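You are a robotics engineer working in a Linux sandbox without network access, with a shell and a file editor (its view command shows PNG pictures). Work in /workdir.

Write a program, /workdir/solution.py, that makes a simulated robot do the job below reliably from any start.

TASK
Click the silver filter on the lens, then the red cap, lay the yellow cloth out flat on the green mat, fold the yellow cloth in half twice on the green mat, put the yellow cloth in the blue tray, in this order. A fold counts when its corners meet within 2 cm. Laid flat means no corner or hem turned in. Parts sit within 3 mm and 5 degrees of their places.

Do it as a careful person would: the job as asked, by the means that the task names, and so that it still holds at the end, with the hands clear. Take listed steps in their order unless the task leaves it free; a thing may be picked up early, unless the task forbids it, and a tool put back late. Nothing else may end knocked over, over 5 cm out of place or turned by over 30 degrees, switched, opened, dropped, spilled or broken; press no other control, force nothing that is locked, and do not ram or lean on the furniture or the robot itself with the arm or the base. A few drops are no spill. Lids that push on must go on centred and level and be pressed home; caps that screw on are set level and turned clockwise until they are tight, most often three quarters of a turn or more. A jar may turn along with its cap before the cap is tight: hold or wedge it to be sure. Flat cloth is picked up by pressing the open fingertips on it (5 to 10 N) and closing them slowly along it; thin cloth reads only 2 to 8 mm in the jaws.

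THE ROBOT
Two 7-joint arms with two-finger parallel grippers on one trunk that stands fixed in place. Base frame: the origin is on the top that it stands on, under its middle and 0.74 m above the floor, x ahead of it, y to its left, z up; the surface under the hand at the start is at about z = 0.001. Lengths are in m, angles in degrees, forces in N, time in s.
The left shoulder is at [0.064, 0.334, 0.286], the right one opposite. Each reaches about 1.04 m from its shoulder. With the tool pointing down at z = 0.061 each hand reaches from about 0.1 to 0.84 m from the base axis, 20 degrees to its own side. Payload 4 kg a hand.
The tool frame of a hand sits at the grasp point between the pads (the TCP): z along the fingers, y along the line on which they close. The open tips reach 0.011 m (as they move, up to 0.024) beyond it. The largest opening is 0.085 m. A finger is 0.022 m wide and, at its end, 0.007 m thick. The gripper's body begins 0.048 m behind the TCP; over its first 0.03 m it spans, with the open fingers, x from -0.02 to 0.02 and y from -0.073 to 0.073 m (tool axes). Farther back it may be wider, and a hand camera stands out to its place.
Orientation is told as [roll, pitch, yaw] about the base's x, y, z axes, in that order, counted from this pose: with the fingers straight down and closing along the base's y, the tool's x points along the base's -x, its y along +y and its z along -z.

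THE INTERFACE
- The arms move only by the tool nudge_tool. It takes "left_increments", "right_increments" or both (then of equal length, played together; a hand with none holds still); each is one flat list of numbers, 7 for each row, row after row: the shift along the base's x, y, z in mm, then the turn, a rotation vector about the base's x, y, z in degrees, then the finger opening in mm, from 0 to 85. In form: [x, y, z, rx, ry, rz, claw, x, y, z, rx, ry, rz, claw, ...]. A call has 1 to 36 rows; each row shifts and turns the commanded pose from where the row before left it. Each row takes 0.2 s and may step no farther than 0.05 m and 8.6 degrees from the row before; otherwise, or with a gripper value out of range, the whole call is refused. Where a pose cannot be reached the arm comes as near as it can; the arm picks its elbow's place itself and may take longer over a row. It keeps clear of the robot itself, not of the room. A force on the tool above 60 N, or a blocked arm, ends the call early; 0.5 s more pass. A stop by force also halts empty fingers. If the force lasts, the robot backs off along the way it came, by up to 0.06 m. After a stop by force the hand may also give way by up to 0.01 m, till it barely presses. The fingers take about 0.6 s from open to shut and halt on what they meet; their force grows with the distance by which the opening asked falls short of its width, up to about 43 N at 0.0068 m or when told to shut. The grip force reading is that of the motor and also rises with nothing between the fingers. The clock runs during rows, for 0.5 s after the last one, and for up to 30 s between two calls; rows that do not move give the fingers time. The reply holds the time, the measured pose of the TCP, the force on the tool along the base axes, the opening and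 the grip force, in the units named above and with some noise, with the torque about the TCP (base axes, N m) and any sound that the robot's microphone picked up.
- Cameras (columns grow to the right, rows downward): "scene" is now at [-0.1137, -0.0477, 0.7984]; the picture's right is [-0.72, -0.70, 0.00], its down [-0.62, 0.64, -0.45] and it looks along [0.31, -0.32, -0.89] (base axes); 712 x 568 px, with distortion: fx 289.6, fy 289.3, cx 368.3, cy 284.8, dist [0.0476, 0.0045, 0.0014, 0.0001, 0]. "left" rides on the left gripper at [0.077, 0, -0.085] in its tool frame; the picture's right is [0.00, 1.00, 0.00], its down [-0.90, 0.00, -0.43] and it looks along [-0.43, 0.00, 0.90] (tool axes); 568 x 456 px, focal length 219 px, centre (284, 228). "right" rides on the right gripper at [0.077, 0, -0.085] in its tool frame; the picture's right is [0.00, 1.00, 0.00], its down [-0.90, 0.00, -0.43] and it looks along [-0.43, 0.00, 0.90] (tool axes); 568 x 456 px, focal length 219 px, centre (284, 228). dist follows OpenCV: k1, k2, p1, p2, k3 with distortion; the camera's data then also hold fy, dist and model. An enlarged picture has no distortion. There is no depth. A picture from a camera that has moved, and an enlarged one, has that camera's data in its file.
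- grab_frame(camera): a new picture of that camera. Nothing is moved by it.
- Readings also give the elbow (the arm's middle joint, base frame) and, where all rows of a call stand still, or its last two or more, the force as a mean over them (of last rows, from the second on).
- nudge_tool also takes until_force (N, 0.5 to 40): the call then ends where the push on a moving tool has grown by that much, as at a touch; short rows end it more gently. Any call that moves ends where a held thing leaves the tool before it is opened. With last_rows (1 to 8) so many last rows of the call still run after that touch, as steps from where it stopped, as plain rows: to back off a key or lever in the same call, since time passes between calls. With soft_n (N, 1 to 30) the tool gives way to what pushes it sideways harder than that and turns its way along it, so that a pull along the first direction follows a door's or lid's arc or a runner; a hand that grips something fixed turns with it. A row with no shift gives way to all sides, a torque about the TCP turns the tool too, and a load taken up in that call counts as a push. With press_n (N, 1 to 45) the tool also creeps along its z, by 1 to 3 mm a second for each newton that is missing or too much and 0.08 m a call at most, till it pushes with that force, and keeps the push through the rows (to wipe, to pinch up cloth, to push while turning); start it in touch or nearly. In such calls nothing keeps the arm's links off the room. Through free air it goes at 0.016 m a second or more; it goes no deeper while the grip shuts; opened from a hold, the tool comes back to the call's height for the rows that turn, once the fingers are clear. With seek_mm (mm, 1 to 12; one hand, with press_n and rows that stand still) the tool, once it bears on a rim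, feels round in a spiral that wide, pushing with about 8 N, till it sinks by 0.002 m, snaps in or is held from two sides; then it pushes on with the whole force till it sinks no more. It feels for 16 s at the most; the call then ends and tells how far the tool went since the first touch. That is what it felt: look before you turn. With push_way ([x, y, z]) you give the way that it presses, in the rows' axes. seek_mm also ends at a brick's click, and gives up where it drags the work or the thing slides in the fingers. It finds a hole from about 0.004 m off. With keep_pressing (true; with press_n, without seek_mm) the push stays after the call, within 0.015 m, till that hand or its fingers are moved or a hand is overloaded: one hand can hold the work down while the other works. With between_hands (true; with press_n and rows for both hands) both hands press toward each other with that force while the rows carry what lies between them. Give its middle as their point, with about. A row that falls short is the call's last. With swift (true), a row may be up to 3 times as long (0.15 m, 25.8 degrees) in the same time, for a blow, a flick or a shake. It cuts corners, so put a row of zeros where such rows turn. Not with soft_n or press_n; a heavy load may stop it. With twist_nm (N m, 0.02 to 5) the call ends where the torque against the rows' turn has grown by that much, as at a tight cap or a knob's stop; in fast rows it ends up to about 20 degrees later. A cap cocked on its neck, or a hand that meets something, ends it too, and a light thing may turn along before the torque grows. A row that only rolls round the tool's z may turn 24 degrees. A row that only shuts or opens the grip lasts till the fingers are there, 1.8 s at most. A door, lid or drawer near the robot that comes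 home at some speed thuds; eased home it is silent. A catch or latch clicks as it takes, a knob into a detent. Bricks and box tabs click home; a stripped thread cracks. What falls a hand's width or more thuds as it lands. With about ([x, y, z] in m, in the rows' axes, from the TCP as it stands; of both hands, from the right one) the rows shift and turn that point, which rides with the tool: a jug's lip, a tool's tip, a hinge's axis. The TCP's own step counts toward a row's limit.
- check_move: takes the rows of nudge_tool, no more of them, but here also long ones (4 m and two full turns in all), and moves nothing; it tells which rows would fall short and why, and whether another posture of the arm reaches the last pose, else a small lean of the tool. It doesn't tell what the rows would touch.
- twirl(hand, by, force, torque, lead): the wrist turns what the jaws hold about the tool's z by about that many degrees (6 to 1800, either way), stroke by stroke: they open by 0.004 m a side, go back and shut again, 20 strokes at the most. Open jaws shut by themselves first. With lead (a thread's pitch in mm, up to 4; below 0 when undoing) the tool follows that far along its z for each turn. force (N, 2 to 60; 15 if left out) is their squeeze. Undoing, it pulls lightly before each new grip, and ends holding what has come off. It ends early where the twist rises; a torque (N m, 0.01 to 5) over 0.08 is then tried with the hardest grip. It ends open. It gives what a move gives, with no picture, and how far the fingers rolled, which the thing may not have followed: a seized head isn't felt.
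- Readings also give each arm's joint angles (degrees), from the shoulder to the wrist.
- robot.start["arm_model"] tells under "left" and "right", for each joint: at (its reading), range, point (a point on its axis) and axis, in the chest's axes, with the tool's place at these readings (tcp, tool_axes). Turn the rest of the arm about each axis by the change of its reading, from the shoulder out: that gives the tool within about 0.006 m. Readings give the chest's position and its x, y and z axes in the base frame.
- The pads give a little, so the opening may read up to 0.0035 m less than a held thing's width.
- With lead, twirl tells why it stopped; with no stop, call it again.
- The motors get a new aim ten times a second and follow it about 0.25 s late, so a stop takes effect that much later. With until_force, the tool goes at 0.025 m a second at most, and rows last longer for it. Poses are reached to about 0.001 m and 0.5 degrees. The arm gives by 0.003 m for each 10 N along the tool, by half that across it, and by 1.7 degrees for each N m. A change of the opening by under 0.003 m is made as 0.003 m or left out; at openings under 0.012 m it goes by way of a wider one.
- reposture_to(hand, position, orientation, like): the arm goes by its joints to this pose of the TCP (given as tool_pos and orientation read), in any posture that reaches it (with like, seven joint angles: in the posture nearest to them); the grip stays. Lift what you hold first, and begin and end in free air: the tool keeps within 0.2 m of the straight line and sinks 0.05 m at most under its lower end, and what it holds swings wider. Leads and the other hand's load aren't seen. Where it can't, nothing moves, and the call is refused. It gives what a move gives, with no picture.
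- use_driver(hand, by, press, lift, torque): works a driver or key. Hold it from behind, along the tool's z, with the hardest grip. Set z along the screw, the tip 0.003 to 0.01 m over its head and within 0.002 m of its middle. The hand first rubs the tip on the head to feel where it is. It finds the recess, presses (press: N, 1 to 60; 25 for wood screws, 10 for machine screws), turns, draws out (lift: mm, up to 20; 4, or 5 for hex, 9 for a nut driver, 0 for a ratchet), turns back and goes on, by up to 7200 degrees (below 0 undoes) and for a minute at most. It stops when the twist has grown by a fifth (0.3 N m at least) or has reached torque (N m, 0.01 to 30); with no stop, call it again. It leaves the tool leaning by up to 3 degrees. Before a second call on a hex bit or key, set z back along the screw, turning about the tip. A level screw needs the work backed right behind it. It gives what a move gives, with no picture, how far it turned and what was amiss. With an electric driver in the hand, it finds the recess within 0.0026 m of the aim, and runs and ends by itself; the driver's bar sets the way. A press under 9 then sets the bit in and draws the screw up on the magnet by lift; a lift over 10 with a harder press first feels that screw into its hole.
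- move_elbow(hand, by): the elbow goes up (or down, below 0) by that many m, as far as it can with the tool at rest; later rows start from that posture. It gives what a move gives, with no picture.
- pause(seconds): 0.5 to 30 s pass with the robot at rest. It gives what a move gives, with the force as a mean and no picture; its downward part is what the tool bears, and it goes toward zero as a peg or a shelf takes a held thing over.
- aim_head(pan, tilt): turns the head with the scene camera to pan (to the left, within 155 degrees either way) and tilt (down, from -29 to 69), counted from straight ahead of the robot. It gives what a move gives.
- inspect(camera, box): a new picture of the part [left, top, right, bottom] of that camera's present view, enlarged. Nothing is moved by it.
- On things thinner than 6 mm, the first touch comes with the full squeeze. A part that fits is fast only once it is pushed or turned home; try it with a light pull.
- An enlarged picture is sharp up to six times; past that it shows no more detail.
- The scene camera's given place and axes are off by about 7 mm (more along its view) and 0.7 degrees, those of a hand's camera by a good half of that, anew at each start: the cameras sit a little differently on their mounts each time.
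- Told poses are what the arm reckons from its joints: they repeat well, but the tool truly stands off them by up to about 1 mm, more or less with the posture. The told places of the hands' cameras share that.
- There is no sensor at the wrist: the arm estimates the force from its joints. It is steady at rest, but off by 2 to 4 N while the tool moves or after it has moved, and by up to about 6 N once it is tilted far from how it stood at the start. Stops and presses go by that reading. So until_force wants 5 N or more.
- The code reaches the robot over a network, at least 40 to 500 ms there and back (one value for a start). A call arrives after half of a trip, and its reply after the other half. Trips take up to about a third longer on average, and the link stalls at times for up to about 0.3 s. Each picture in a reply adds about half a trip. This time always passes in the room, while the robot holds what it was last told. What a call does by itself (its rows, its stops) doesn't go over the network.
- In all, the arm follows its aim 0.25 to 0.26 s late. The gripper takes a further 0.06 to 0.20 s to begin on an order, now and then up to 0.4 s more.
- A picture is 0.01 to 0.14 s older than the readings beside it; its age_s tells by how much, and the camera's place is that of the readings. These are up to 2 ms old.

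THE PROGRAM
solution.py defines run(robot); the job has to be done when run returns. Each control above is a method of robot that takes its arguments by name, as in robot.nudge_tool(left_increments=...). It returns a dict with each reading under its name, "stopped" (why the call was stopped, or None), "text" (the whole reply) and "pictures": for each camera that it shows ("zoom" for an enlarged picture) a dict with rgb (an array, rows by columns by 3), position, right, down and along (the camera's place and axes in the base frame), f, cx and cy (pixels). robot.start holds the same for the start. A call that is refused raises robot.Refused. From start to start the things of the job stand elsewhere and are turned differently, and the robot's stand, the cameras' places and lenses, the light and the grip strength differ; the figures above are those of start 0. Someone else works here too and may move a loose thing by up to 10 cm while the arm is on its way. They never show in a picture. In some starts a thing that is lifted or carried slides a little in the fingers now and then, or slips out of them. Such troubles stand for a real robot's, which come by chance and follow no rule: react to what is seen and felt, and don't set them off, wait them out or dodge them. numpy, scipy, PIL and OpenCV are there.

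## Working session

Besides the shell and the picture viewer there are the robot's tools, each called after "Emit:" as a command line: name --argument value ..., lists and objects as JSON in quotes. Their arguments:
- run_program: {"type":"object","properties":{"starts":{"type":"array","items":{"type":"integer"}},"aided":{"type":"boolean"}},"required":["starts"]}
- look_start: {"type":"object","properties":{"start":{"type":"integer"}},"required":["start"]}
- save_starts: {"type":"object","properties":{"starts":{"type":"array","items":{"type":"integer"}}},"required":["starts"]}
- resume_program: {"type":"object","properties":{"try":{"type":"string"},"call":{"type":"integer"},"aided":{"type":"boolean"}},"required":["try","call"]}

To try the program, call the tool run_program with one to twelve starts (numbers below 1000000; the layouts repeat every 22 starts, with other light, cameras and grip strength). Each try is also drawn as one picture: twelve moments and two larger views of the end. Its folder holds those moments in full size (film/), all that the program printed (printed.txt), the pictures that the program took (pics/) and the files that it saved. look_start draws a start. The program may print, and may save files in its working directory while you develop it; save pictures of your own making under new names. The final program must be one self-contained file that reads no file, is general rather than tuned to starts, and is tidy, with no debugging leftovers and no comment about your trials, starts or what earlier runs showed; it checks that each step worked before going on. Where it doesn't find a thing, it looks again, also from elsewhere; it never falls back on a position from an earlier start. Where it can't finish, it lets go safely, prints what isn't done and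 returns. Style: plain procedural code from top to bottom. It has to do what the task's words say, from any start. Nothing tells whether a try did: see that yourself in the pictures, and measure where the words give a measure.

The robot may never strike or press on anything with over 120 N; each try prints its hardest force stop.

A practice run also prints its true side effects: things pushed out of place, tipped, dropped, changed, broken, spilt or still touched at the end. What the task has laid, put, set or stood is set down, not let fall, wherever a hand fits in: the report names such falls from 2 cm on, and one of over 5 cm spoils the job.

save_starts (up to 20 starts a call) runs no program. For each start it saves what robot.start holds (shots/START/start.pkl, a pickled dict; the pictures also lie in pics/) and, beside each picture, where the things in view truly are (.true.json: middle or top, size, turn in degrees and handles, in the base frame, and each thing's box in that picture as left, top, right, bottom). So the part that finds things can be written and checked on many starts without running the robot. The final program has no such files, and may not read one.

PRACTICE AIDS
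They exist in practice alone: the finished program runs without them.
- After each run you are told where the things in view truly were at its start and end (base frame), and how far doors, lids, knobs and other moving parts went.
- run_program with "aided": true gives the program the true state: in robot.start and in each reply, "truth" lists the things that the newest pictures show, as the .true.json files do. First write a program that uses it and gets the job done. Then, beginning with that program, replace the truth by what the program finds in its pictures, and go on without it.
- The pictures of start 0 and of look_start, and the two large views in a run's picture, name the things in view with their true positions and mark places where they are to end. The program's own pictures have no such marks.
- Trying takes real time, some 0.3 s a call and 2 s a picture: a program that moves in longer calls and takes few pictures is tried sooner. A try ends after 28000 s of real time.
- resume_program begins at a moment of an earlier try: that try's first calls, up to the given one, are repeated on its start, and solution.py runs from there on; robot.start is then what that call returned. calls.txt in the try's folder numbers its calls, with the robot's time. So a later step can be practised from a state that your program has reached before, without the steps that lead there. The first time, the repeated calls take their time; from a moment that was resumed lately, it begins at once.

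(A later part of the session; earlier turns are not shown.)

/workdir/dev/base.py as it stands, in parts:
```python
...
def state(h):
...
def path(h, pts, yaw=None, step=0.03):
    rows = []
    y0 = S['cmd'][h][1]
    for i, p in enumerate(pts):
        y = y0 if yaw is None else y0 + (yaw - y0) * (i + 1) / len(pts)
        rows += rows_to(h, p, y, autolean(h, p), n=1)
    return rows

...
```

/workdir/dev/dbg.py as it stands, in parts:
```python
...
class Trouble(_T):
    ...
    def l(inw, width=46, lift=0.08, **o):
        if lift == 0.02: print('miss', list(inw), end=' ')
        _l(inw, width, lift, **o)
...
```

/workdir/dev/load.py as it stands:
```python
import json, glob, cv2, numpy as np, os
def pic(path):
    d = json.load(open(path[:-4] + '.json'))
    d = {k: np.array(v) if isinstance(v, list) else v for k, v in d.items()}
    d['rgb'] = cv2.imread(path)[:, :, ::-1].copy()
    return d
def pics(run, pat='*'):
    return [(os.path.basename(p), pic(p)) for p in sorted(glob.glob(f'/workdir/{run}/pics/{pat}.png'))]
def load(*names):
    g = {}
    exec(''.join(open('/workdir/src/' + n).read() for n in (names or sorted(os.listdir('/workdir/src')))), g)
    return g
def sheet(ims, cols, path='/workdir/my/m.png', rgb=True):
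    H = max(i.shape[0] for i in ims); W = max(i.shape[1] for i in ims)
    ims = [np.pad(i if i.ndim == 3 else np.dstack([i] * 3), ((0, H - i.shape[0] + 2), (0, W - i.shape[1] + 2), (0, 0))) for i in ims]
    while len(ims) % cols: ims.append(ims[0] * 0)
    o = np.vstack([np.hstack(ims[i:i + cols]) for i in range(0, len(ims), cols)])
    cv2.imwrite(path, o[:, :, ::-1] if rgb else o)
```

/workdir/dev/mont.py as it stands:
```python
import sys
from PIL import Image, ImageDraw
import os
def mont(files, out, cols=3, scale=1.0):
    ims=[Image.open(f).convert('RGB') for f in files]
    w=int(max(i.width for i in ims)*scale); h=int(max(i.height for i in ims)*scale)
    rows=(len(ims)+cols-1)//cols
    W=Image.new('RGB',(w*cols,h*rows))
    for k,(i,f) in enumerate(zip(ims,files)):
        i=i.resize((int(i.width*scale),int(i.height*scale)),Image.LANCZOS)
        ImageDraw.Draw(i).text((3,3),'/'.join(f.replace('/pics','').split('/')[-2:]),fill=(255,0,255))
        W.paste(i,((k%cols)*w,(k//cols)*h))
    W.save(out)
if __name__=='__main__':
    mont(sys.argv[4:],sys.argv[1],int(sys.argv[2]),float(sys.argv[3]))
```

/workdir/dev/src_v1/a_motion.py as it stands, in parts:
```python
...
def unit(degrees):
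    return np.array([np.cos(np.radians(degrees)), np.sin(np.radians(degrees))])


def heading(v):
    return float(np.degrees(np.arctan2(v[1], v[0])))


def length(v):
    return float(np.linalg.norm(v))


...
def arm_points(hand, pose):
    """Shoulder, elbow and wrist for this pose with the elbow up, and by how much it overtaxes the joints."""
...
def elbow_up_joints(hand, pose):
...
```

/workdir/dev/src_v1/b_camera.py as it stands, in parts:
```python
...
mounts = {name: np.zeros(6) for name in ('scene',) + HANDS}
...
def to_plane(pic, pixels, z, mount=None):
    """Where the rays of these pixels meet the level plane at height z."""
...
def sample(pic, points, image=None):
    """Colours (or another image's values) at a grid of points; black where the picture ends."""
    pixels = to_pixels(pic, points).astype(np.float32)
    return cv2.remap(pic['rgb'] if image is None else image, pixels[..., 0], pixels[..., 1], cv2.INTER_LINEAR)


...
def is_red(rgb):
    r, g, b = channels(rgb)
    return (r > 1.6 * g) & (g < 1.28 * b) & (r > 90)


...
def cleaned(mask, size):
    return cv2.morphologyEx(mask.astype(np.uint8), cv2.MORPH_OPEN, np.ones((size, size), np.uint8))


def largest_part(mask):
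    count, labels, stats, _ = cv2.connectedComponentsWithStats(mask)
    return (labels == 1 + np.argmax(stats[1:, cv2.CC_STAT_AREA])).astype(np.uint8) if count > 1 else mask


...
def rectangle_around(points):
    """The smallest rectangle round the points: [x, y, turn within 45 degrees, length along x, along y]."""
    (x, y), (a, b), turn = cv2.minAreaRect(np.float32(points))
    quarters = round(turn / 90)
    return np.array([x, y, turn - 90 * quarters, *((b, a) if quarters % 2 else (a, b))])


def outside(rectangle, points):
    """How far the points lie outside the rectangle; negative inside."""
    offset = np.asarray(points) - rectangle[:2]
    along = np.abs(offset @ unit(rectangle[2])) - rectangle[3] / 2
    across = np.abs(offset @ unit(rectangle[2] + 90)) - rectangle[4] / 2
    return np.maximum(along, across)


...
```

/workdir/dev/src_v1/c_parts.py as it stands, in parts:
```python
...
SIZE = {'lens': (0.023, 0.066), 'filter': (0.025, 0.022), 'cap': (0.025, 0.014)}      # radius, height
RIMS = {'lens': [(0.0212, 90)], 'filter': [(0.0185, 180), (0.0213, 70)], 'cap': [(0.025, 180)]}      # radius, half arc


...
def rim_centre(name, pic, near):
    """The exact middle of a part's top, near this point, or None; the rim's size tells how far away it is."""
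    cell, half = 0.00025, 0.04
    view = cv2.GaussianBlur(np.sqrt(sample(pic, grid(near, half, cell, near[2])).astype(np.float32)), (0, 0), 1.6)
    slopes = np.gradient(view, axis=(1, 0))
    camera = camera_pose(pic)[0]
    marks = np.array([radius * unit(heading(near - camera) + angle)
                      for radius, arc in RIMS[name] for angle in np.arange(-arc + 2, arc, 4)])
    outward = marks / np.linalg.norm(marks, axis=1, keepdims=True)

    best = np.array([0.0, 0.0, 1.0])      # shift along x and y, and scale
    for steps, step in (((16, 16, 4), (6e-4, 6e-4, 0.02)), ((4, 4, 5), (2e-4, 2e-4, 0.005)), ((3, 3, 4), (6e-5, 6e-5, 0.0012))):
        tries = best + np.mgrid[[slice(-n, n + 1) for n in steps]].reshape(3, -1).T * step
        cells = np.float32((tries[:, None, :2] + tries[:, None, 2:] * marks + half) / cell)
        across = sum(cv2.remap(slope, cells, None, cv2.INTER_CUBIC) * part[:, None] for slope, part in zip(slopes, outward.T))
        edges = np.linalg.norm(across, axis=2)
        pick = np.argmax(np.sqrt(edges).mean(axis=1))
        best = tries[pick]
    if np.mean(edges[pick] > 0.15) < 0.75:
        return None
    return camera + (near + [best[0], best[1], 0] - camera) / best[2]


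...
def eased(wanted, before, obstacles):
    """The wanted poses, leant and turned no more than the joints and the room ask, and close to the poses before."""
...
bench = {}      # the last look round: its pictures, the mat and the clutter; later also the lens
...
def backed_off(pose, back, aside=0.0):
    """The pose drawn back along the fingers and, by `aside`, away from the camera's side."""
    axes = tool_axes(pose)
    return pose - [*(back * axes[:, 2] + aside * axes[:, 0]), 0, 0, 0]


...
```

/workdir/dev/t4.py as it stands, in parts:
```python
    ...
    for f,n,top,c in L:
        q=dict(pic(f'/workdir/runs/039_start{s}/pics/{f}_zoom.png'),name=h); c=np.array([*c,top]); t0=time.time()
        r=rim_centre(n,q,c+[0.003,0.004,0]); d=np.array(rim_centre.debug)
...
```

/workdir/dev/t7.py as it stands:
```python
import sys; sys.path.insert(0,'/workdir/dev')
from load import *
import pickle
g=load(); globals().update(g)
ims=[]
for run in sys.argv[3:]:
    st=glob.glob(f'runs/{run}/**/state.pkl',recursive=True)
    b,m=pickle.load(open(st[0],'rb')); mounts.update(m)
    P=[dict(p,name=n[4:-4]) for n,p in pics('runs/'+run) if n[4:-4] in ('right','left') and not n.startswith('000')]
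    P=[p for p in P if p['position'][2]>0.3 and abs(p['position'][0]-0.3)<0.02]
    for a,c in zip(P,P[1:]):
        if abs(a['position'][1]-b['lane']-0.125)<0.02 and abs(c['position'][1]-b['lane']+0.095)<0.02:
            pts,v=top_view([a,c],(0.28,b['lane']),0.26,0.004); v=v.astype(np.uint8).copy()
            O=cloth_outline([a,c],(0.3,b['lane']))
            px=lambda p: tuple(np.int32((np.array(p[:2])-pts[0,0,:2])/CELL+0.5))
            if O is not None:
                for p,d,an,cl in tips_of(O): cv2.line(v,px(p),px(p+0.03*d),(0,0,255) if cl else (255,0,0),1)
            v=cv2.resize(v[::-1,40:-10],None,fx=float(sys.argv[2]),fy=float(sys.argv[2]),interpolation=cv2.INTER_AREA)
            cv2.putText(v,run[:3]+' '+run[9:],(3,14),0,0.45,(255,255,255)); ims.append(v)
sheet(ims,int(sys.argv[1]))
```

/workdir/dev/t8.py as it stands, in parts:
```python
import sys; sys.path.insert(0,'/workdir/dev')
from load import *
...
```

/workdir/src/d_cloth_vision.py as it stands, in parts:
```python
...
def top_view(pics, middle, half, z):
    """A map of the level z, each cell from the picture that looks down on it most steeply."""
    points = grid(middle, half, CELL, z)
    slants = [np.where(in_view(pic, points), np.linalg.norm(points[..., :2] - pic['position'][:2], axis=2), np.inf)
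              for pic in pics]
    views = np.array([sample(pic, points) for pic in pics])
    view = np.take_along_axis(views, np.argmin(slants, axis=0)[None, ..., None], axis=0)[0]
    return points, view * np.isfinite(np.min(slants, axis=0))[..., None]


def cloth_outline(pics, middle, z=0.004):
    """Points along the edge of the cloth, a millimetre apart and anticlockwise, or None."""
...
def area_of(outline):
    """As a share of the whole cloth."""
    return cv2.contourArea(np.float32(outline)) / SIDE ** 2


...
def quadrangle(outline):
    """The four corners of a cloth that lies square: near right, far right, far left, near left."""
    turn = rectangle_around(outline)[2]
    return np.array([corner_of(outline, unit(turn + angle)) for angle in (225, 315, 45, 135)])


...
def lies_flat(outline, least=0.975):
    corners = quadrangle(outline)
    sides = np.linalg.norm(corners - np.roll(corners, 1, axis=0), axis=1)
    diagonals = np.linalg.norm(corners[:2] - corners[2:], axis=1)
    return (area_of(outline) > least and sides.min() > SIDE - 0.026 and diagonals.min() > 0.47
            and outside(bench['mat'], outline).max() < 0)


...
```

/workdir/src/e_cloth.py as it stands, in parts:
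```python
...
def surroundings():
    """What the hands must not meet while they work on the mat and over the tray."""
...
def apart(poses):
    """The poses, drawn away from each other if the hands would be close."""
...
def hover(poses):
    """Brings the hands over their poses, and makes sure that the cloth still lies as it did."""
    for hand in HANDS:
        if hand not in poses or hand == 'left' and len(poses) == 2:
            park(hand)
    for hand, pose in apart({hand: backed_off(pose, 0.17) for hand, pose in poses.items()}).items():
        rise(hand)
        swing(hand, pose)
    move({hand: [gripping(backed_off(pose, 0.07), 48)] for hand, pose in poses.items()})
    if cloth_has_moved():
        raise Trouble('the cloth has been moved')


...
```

```bash
cd /workdir; cat > dev/t20.py <<'P'
import sys; sys.path.insert(0,'/workdir/dev')
from load import *
src=''.join(open(f).read() for f in sorted(glob.glob('/workdir/src/*.py')))
src=src.replace("    if np.mean(edges[pick] > 0.15) <","    print('   edges', np.round(np.percentile(edges[pick],[10,25,40,50,75]),2), best.round(4), end=' ')\n    if np.mean(edges[pick] > 0.15) <")
g={}; exec(src,g); globals().update(g)
P=dict(pics('runs/082_start7'))
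for n,m in (('088','089'),('127','128'),('165','166')):
    p=dict(P[n+'_zoom.png'],name='left')
    ax=np.column_stack([p['right'],p['down'],p['along']])
    z=-0.43*ax[:,1]+0.9*ax[:,2]; x=-0.9*ax[:,1]-0.43*ax[:,2]
    tip=p['position']-0.077*x+0.109*z
    print(n,rim_centre('cap',p,tip+[0,0,0.013]), tip)
    print(m,rim_centre('filter',dict(P[m+'_zoom.png'],name='left'),np.array([0.348,-0.041,0.078])))
P
python3 dev/t20.py
```

```text
   edges [0.1  0.21 0.34 0.44 1.08] [ 0.0027 -0.0027  0.9288] 088 [ 0.32146892 -0.04439156  0.15751776] [ 0.32497537 -0.04149008  0.1514229 ]
   edges [1.11 1.55 2.61 3.02 3.3 ] [-1.000e-04 -2.800e-03  9.738e-01] 089 [ 0.3462945  -0.04387533  0.07325397]
   edges [0.04 0.14 0.33 0.66 1.15] [ 0.0061 -0.0024  1.045 ] 127 None [ 0.32366512 -0.04256154  0.15116892]
   edges [1.12 1.45 3.07 3.18 3.55] [-1.000e-04 -2.700e-03  9.738e-01] 128 [ 0.34633216 -0.0437626   0.07325397]
   edges [0.07 0.16 0.25 0.38 1.19] [ 0.0023 -0.004   0.9376] 165 [ 0.32220879 -0.03933375  0.15857289] [ 0.32509112 -0.03651725  0.15159618]
   edges [1.28 1.47 3.39 3.49 3.71] [-7.000e-04 -2.600e-03  9.738e-01] 166 [ 0.34576714 -0.04320719  0.07323783]
```

```bash
cd /workdir; python3 - <<'P'
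s=open('src/c_parts.py').read()
s=s.replace("""RIMS = {'lens': [(0.0212, 90)], 'filter': [(0.0185, 180), (0.0213, 70)], 'cap': [(0.025, 180)]}      # radius, half arc
""","""RIMS = {      # radius, depth under the top, and the arc that shows well, counted from the side away from the camera
    'lens': [(0.0212, 0, -90, 90)],
    'filter': [(0.0185, 0, -180, 180), (0.0213, 0, -70, 70)],
    'cap': [(0.025, 0, -104, 104), (0.025, 0.014, 112, 248)]}
""")
old=s[s.index("    marks = np.array([radius * unit(heading(near - camera)"):s.index("    best = np.array([0.0, 0.0, 1.0])")]
new='''    away = near - camera
    rim = np.array([[*unit(heading(away) + angle), radius, depth]
                    for radius, depth, first, last in RIMS[name] for angle in np.arange(first + 2, last, 4)])
    outward = rim[:, :2]
    marks = (away[:2] + rim[:, 2:3] * outward) * away[2] / (away[2] - rim[:, 3:]) - away[:2]

'''
s=s.replace(old,new)
open('src/c_parts.py','w').write(s)
P
cat > dev/t21.py <<'P'
import sys; sys.path.insert(0,'/workdir/dev')
from load import *
src=''.join(open(f).read() for f in sorted(glob.glob('/workdir/src/*.py')))
src=src.replace("    if np.mean(edges[pick] > 0.15) <","    print('e', np.round(np.percentile(edges[pick],[10,25,50]),2), end=' ')\n    if np.mean(edges[pick] > 0.15) <")
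g={}; exec(src,g); globals().update(g)
NEW=RIMS['cap']
for run in sys.argv[1:]:
  n0=0
  for n,p in pics('runs/'+run,'*zoom'):
    p['name']='left'
    if is_red(p['rgb']).mean()<0.03: continue
    ax=np.column_stack([p['right'],p['down'],p['along']])
    z=-0.43*ax[:,1]+0.9*ax[:,2]; x=-0.9*ax[:,1]-0.43*ax[:,2]
    tip=p['position']-0.077*x+0.109*z
    m=largest_part(cleaned(is_red(p['rgb']),5)); v,u=np.nonzero(m)
    if v.max()>450: continue
    held=m.mean()>0.14
    top=tip[2]+0.013 if held else 0.082 if tip[2]>0.12 else 0.014
    near=np.append(to_plane(p,[u.mean(),v.mean()+8],top),top)
    print(run[4:],n[:3],'held' if held else top,end=' ')
    for R in ([(0.025,0,-180,180)],NEW):
        RIMS['cap']=R; r=rim_centre('cap',p,near)
        print(None if r is None else (1000*(r-(tip if held else 0))).round(1),end=' | ')
    print(); n0+=1
    if n0>=6: break
P
python3 dev/t21.py 082_start7 082_start21 082_start3 082_start4 082_start5 082_start11
```

```text
start7 082 0.014 e [0.65 0.74 0.82] [ 79.4 -83.5   7.1] | e [0.62 0.74 0.84] [ 79.6 -83.5   7.3] | 
start7 088 0.082 e [0.01 0.01 0.03] None | e [0.01 0.01 0.03] None | 
start7 122 0.014 e [0.62 0.72 0.79] [ 79.5 -84.8   6.7] | e [0.6  0.72 0.81] [ 79.7 -84.8   6.9] | 
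start7 127 0.082 e [0.01 0.02 0.03] None | e [0.01 0.02 0.03] None | 
start7 159 0.014 e [0.47 0.6  0.7 ] [ 77.  -85.3   6.2] | e [0.42 0.65 0.74] [ 77.7 -85.8   7.3] | 
start7 165 0.082 e [0.02 0.02 0.05] None | e [0.01 0.02 0.05] None | 
start21 046 0.014 e [0.6  0.68 0.89] [ 269.9 -518.6   12.5] | e [0.58 0.63 0.8 ] [ 270.1 -518.6   12.7] | 
start21 060 0.082 e [0.01 0.02 0.18] None | e [0.02 0.03 0.15] None | 
start3 047 0.014 e [0.53 0.55 0.6 ] [  24.6 -123.3    6. ] | e [0.54 0.57 0.6 ] [  24.6 -123.6    6.5] | 
start3 053 held e [0.35 0.56 0.82] [ 5.1 -1.7  2.6] | e [0.32 0.6  0.91] [ 4.3 -2.1  3.7] | 
start3 060 0.082 e [0.55 0.57 0.65] [231.2 -61.3  74.8] | e [0.57 0.6  0.7 ] [231.  -61.4  75. ] | 
start4 033 0.082 e [0.02 0.04 0.19] None | e [0.02 0.04 0.17] None | 
start4 082 0.014 e [0.39 0.51 0.62] [ 98.3 -37.8  11.3] | e [0.37 0.49 0.61] [ 97.5 -37.5  10.5] | 
start4 087 0.082 e [0.01 0.02 0.02] None | e [0.   0.   0.02] None | 
start4 094 0.082 e [0.84 0.94 1.1 ] [  30.  -121.    79.6] | e [0.9  0.97 1.14] [  29.9 -121.    79.6] | 
start5 048 0.014 e [0.55 0.73 0.93] [ 45.3 -96.3  10.4] | e [0.53 0.71 0.92] [ 45.4 -96.4  10.6] | 
start5 054 0.082 e [0.02 0.04 0.05] None | e [0.01 0.03 0.05] None | 
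start5 061 0.082 e [0.72 0.87 1.08] [290.  -80.9  79.5] | e [0.67 1.03 1.15] [289.9 -80.9  79.2] | 
start11 046 0.014 e [0.51 0.58 0.66] [167.   17.2  11.3] | e [0.54 0.58 0.66] [166.8  17.3  11.8] | 
start11 052 0.082 e [0.04 0.06 0.1 ] None | e [0.02 0.04 0.07] None | 
start11 060 0.082 e [0.53 0.86 1.02] [ 289.2 -135.5   79.9] | e [0.83 1.03 1.09] [ 289.1 -135.3   80.1] | 
```

```bash
cd /workdir; sed -i 's/held=m.mean()>0.14/held=m.mean()>0.085\n    if not held: continue/' dev/t21.py; python3 dev/t21.py 082_start7 082_start21 082_start3 082_start4 082_start5 082_start11 $(cd runs; ls -d 040*)
```

```text
start7 088 held e [0.03 0.08 0.58] None | e [0.3  1.07 1.46] [-3.5 -2.7  6.1] | 
start7 127 held e [0.05 0.13 0.63] None | e [0.34 1.08 1.48] [-4.  -2.6  5.7] | 
start7 165 held e [0.08 0.17 0.36] [-3.  -2.7  6.8] | e [0.27 0.54 1.04] [-4.8 -2.   5.3] | 
start7 201 held e [0.03 0.16 0.89] [ 8.2 -5.1 15. ] | e [0.27 0.51 1.02] [-5.4 -1.6  3.1] | 
start7 237 held e [0.03 0.2  1.03] [ 7.1 -4.4 12.7] | e [0.03 0.06 0.12] None | 
start3 053 held e [0.35 0.56 0.82] [ 5.1 -1.7  2.6] | e [0.32 0.6  0.91] [ 4.3 -2.1  3.7] | 
start4 033 held e [0.01 0.02 0.06] None | e [0.01 0.03 0.1 ] None | 
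start4 087 held e [0.59 0.67 0.93] [-0.8 -2.7  7.5] | e [0.45 0.98 1.1 ] [ 0.1 -2.5  8. ] | 
start5 054 held e [0.29 0.42 0.73] [-6.7  1.5 14.5] | e [0.5  1.01 1.52] [-7.4  1.8 13.9] | 
start10 055 held e [0.35 0.48 0.64] [-3.9  2.4 11.7] | e [0.48 0.66 1.18] [-4.6  2.6 11.2] | 
start4 061 held e [0.62 0.73 1.07] [-0.7 -3.3  7.4] | e [0.62 0.78 1.14] [-0.2 -2.9  7.7] | 
```

```bash
cd /workdir; sed -n 130,141p runs/082_start3/calls.txt; sed -n 236,246p runs/082_start5/calls.txt; ls runs/082_start3; python3 - <<'P'
import sys; sys.path.insert(0,'/workdir/dev')
from load import *
g=load(); globals().update(g)
for p in ([0.243,-0.226,0.17,359,0,0],[0.23,-0.237,0.17,363,0,0],[0.235,-0.226,0.17,359,0,0]):
    print(arm_points('right',np.array(p))[3], elbow_up_joints('right',np.array(p)))
for p in ([0.543,-0.219,0.17,-1,3,0],[0.53,-0.236,0.17,183,0,0],[0.535,-0.215,0.17,179,6,0]):
    print(arm_points('left',np.array(p))[3], elbow_up_joints('left',np.array(p)))
P
```

```text
130 439.1 s reposture_to
131 440.9 s nudge_tool
132 442.2 s nudge_tool
133 442.5 s grab_frame
134 458.1 s reposture_to
135 458.4 s grab_frame
136 461.9 s reposture_to
137 462.2 s grab_frame
138 463.7 s grab_frame
139 477.4 s reposture_to
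140 479.0 s nudge_tool
141 480.3 s nudge_tool
236 786.9 s grab_frame
237 800.6 s reposture_to
238 802.1 s nudge_tool
239 803.3 s nudge_tool
240 803.4 s grab_frame
241 819.0 s reposture_to
242 819.2 s grab_frame
243 822.6 s reposture_to
244 822.8 s grab_frame
245 824.0 s grab_frame
246 837.7 s reposture_to
calls.txt
film
film.png
pics
printed.txt
solution.py
state.pkl
[0. 0. 0. 0. 0.] [29.609829621271977, -4.082109620746451, 0.0, 134.10513263375174, 0.0, 49.976976986994686, 149.39017037872804]
[0. 0. 0. 0. 0.] [28.681253426701463, -6.55885158061983, 0.0, 136.1809845158931, 0.0, 50.377867064726644, 154.31874657329854]
[0. 0. 0. 0. 0.] [30.722410952286822, -5.094564530478237, 0.0, 134.9759321124937, 0.0, 50.11863241798454, 148.27758904771315]
[ 0.         20.97683185  0.          0.          0.        ] [49.70401085721752, 73.18378256218222, 0.0, 0.0, 0.0, 104.8749764006009, 131.29598914278247]
[ 0.         28.66000573  0.          0.          0.        ] [50.29414300739999, 73.49459974391894, 0.0, 0.0, 0.0, 106.50540025608107, -53.29414300739998]
[ 0.         11.54863456  0.          0.          0.        ] [51.07912572682459, 69.28985273578044, 0.0, 8.336158847707225, 0.0, 98.59615368429401, -50.0791257268246]
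```

```bash
cd /workdir; python3 - <<'P'
s=open('src/e_cloth.py').read()
s=s.replace("""    for hand, pose in apart({hand: backed_off(pose, 0.17) for hand, pose in poses.items()}).items():
""","""    high = apart({hand: backed_off(pose, 0.17) for hand, pose in poses.items()})
    for hand, pose in eased(high, high, surroundings()).items():
""")
open('src/e_cloth.py','w').write(s)
P
cat dev/t7.py | head -3; python3 dev/t7.py 6 0.48 082_start21 082_start4
```

```text
import sys; sys.path.insert(0,'/workdir/dev')
from load import *
import pickle
```

View /workdir/my/m.png

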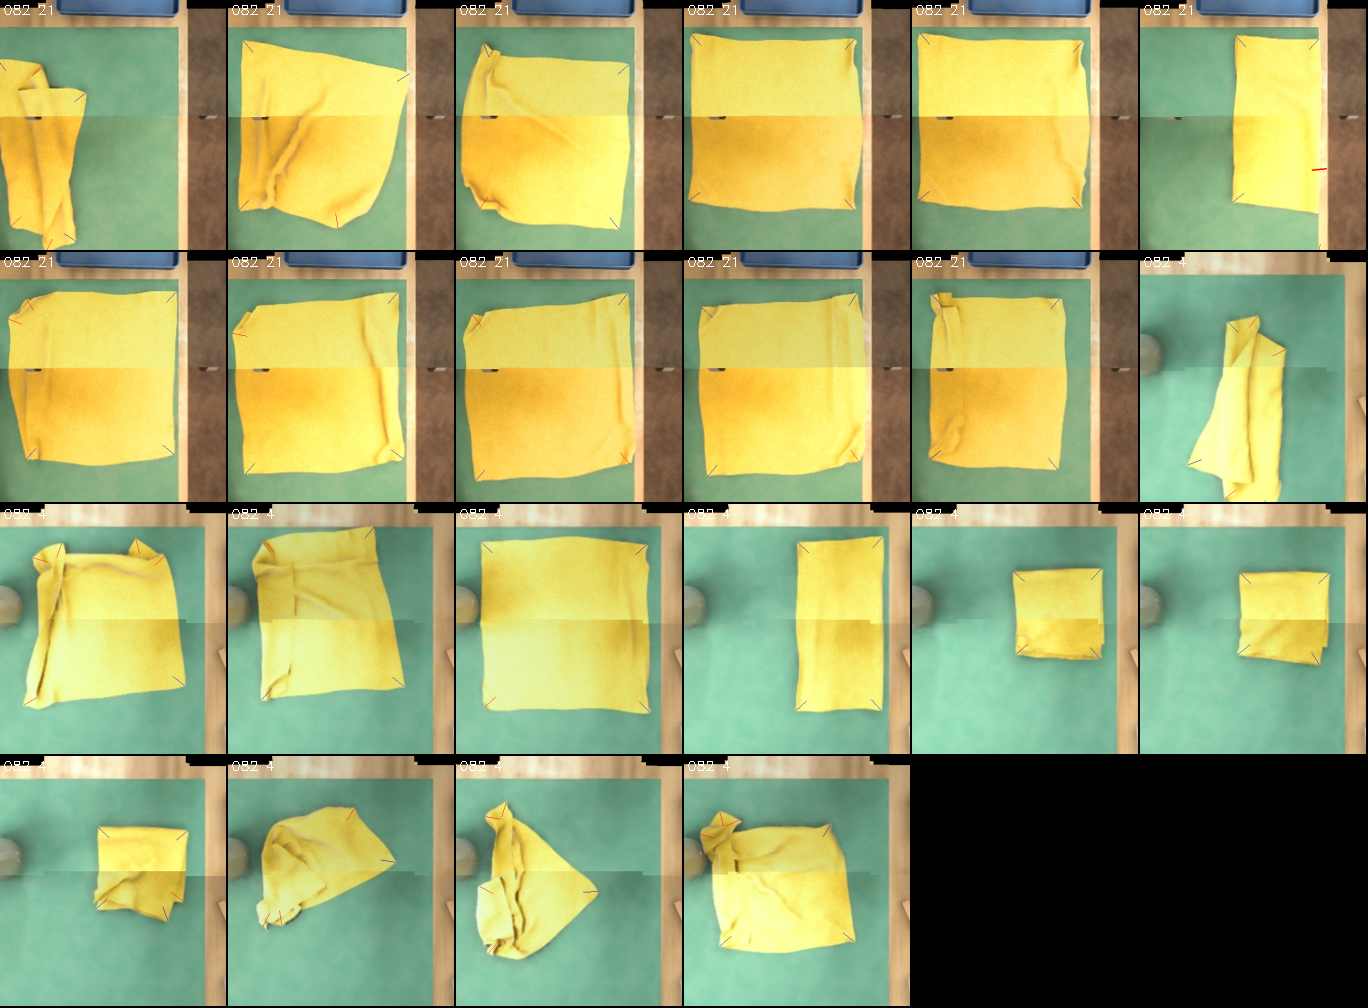

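```bash
cd /workdir; ls runs/082_start4/pics/*zoom.png | tail -12 | xargs -n1 basename | tr '\n' ' '; python3 dev/mont.py my/m.png 3 0.75 $(ls runs/082_start4/pics/*zoom.png | tail -6); python3 - <<'P'
import sys; sys.path.insert(0,'/workdir/dev')
from load import *
import pickle
g=load(); globals().update(g)
b,m=pickle.load(open('runs/082_start21/state.pkl','rb')); mounts.update(m)
P=[(n,dict(p,name=n[4:-4])) for n,p in pics('runs/082_start21') if n[4:-4] in ('right','left')]
for n,p in P:
    if 215<int(n[:3])<260:
        print(n, sample(p,np.array([[[x,-0.15,0.002] for x in (0.2,0.3,0.38,0.42,0.437,0.442,0.447)]]))[0].tolist())
P
```

```text
088_zoom.png 094_zoom.png 188_zoom.png 189_zoom.png 191_zoom.png 192_zoom.png 214_zoom.png 215_zoom.png 217_zoom.png 218_zoom.png 238_zoom.png 257_zoom.png 238_left.png [[252, 239, 122], [251, 242, 126], [250, 245, 141], [248, 245, 141], [244, 207, 150], [246, 209, 152], [243, 203, 146]]
243_right.png [[255, 228, 98], [255, 229, 105], [255, 242, 131], [255, 242, 131], [254, 217, 159], [255, 215, 156], [255, 215, 155]]
```

View /workdir/my/m.png

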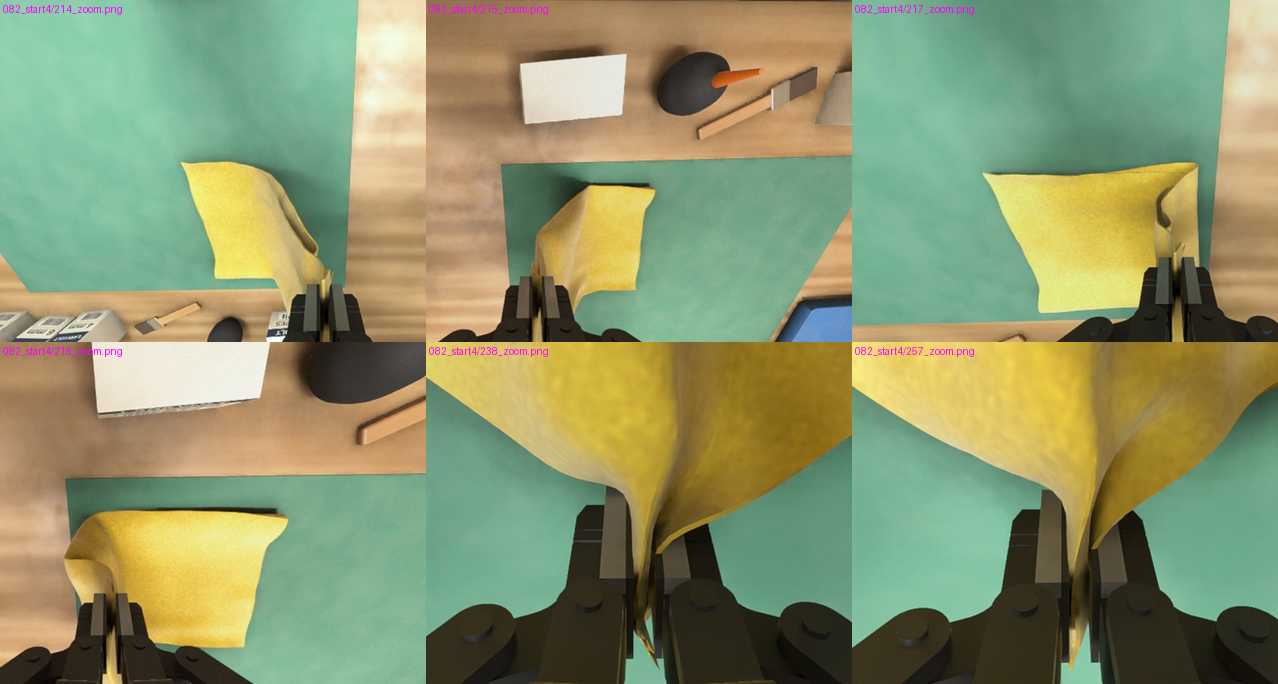

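```bash
cd /workdir; for s in 5 3 11; do grep -A7 'click_on cap' runs/082_start$s/printed.txt | cut -c1-150; done; python3 dev/t7.py 6 0.48 082_start5 082_start3 082_start11; python3 - <<'P'
import cv2
i=cv2.imread('/workdir/my/m.png'); cv2.imwrite('/workdir/my/m.png', i[:1010])
P
```

```text
  123 click_on cap #48
  145 see_cloth #57 (a0.442,[205,345,140,312],(0.42,[[138,-507,15],[318,-596,3],[300,-281,3],[255,-186,10]]))
    draw_open [(171,-487,118,-6,11),(229,-224,143,0,0)] [21, 32]
   ! 178.7 ['stopped in row 10 (right hand): the held thing left the tool; the commanded pose is now the measured one']
  TROUBLE 179 the cloth has slipped from the fingers [([0.274,-0.505,0.176,134,0,0],0.0,0.1),([0.287,-0.222,0.175,160,0,0],0.0032,9.2)]
   ! 190.8 ['stopped in row 36 (left hand): the arm was blocked (hand on the other arm); the commanded pose is now the measured one']
   ! 192.3 ["stopped in row 2 (left hand): the force on the tool changed by as much as was asked (hand on the other arm); the commanded pose now lies 
  217 see_cloth #80 (a0.253,[102,223,152,206],(0.25,[[258,-456,7],[287,-545,3],[252,-381,3],[282,-367,16]]))
  141 click_on cap #47
  169 see_cloth #57 (a0.434,[201,348,134,311],(0.43,[[97,-547,15],[243,-685,3],[319,-378,3],[306,-275,10]]))
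    draw_open [(139,-539,104,-1,6),(271,-304,126,0,0)] miss ['right'] [20, 36]
  258 see_cloth #83 (a0.869,[339,348,256,342],(0.84,[[137,-541,3],[461,-485,3],[380,-146,5],[192,-228,24]]))
    lay_out [(429,-462,278,0,0),(363,-183,108,0,0)] [24, 24]
  333 see_cloth #105 (a1.011,[341,354,340,354],(0.97,[[114,-548,4],[462,-536,5],[460,-191,5],[116,-194,3]]))
    fold [(429,-493,271,0,0),(434,-239,271,0,0)] [40, 32]
  424 see_cloth #129 (a0.521,[174,357,173,350],(0.5,[[298,-547,3],[306,-543,17],[307,-196,12],[305,-196,3]]))
  113 click_on cap #47
  131 see_cloth #55 (a0.427,[203,339,138,310],(0.43,[[63,-529,15],[211,-664,3],[282,-356,3],[266,-253,11]]))
    draw_open [(104,-521,100,-2,12),(230,-282,127,0,0)] [27, 37]
  214 see_cloth #79 (a0.831,[315,355,271,320],(0.82,[[174,-542,3],[457,-508,3],[380,-159,4],[192,-231,16]]))
    lay_out [(424,-484,279,0,0),(360,-194,104,0,0)] [24, 27]
  289 see_cloth #100 (a0.985,[345,354,344,348],(0.96,[[115,-571,3],[461,-565,5],[465,-221,4],[116,-222,3]]))
    fold [(430,-521,271,0,0),(430,-267,271,0,-3)] [24, 27]
  375 see_cloth #124 (a0.519,[174,356,175,351],(0.51,[[300,-572,3],[302,-571,13],[302,-218,10],[301,-222,3]]))
```

View /workdir/my/m.png

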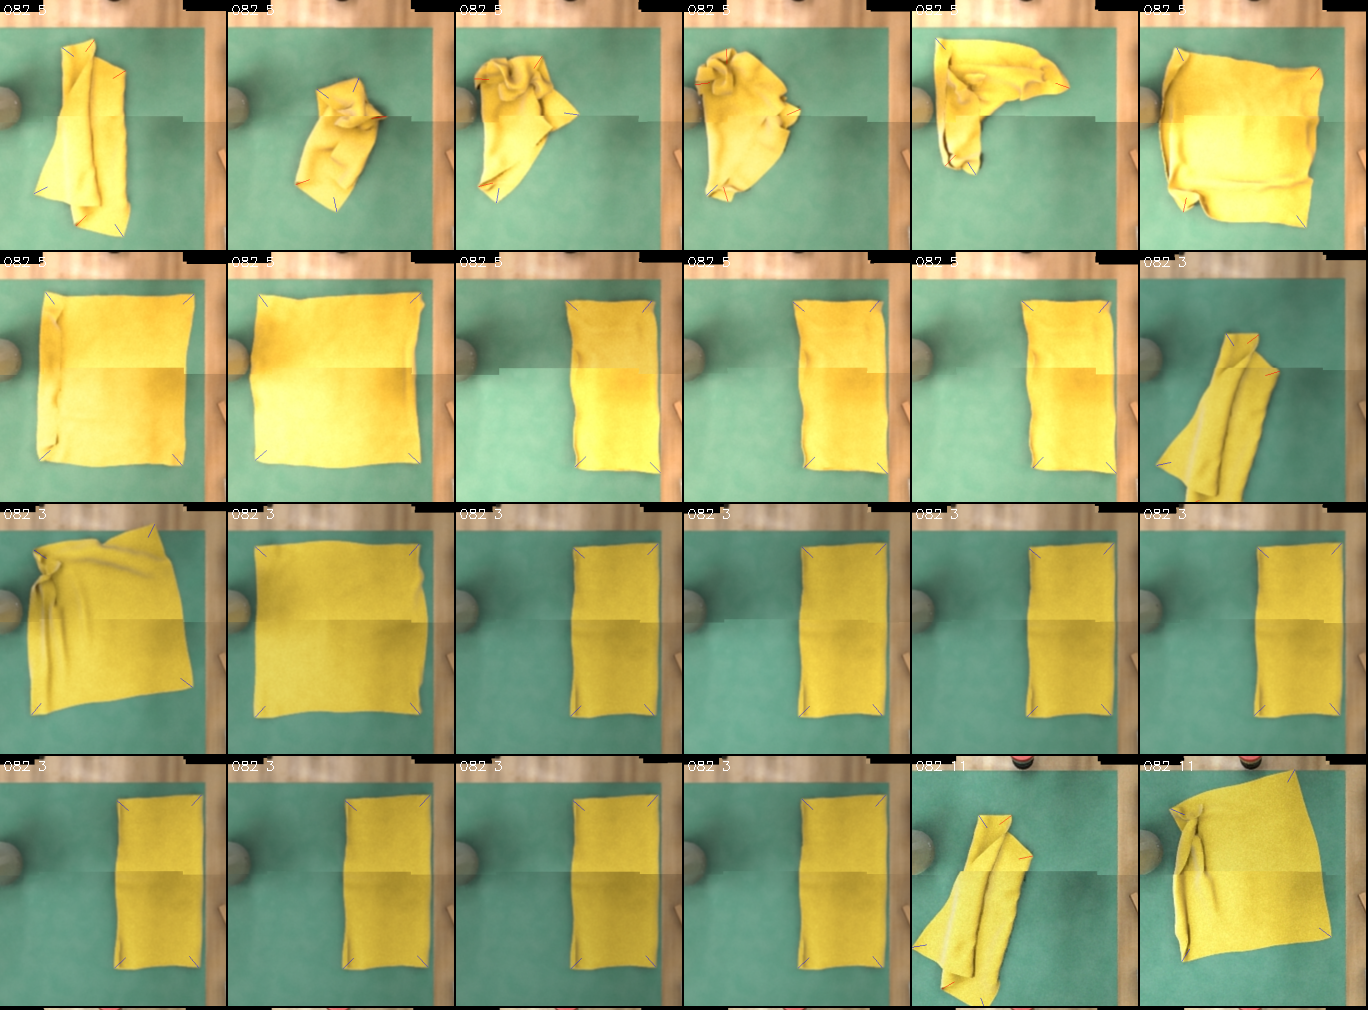

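```bash
cd /workdir; cat > dev/outl.py <<'P'
import sys; sys.path.insert(0,'/workdir/dev')
from load import *
import pickle, re
g=load(); globals().update(g)
def looks(run):
    st=glob.glob(f'runs/{run}/**/state.pkl',recursive=True)
    if not st: return
    b,m=pickle.load(open(st[0],'rb')); mounts.update(m); bench.update(b)
    J=[(f,json.load(open(f))['position']) for f in sorted(glob.glob(f'runs/{run}/pics/*t.json')) if '/000_' not in f and '.true' not in f]
    J=[(f,p) for f,p in J if p[2]>0.3 and abs(p[0]-0.3)<0.02]
    for (a,pa),(c,pc) in zip(J,J[1:]):
        if abs(pa[1]-b['lane']-0.125)<0.02 and abs(pc[1]-b['lane']+0.095)<0.02:
            yield [dict(pic(f[:-5]+'.png'),name=os.path.basename(f)[4:-5]) for f in (a,c)]
def truths(run):
    f=f'runs/{run}/log.txt'; f=f if os.path.exists(f) else f'runs/{run}/printed.txt'
    return [l[l.rindex('(0.'):].strip() if '(0.' in l else '' for l in open(f) if 'see_cloth' in l and 'REFUSED' not in l]
P
cat > dev/t22.py <<'P'
from outl import *
for run in sys.argv[1:]:
    T=truths(run)
    for i,P in enumerate(looks(run)):
        O=cloth_outline(P,(0.3,bench['lane']))
        if area_of(O)<0.95: continue
        Q=quadrangle(O); turn=rectangle_around(O)[2]; D=[]
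        for q,a in zip(Q,(225,315,45,135)):
            N=O[np.linalg.norm(O-q,axis=1)<0.05]-q
            D.append(round(1000*sum((N@unit(turn+a+s)).max() for s in (-45,45))))
        print(run[:3],run[9:],i,'%.3f'%area_of(O),D,[round(1000*length(Q[k]-Q[k+2])) for k in (0,1)],round(1000*outside(bench['mat'],O).max()),lies_flat(O),T[i] if i<len(T) else '')
P
python3 dev/t22.py $(cd runs; ls -d 067* 082*)
```

```text
067 15 3 1.009 [4, 4, 2, 6] [496, 491] -17 True (0.99,[[111,-516,3],[460,-504,5],[457,-157,6],[109,-161,3]]))
082 11 2 0.985 [5, 3, 4, 5] [495, 489] -25 True (0.96,[[115,-571,3],[461,-565,5],[465,-221,4],[116,-222,3]]))
082 21 3 1.008 [11, 3, 5, 7] [483, 499] 0 False (0.97,[[78,185,6],[418,168,6],[417,-176,3],[74,-159,17]]))
082 21 4 0.999 [12, 7, 4, 5] [477, 496] -1 True (0.96,[[75,185,3],[416,166,5],[412,-174,3],[78,-158,17]]))
082 21 6 0.962 [15, 15, 4, 44] [469, 448] -2 False (0.93,[[426,174,6],[113,159,3],[115,-178,3],[422,-166,3]]))
082 21 7 0.968 [6, 16, 3, 45] [495, 447] -3 False (0.94,[[412,171,10],[100,132,6],[97,-206,10],[410,-166,3]]))
082 21 8 0.998 [8, 20, 3, 30] [503, 451] 1 False (0.97,[[415,170,10],[97,126,9],[104,-221,11],[412,-174,3]]))
082 21 9 0.991 [6, 24, 10, 13] [492, 459] 16 False (0.95,[[418,170,12],[101,141,12],[111,-210,11],[414,-161,3]]))
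082 3 2 1.011 [5, 5, 6, 8] [494, 488] -12 True (0.97,[[114,-548,4],[462,-536,5],[460,-191,5],[116,-194,3]]))
082 4 3 0.992 [14, 4, 13, 4] [474, 497] -21 True (0.97,[[467,-544,4],[122,-533,12],[113,-193,5],[457,-205,3]]))
082 5 7 0.992 [10, 5, 11, 9] [489, 484] -18 True (0.95,[[465,-190,3],[462,-536,4],[119,-535,3],[127,-193,4]]))
```

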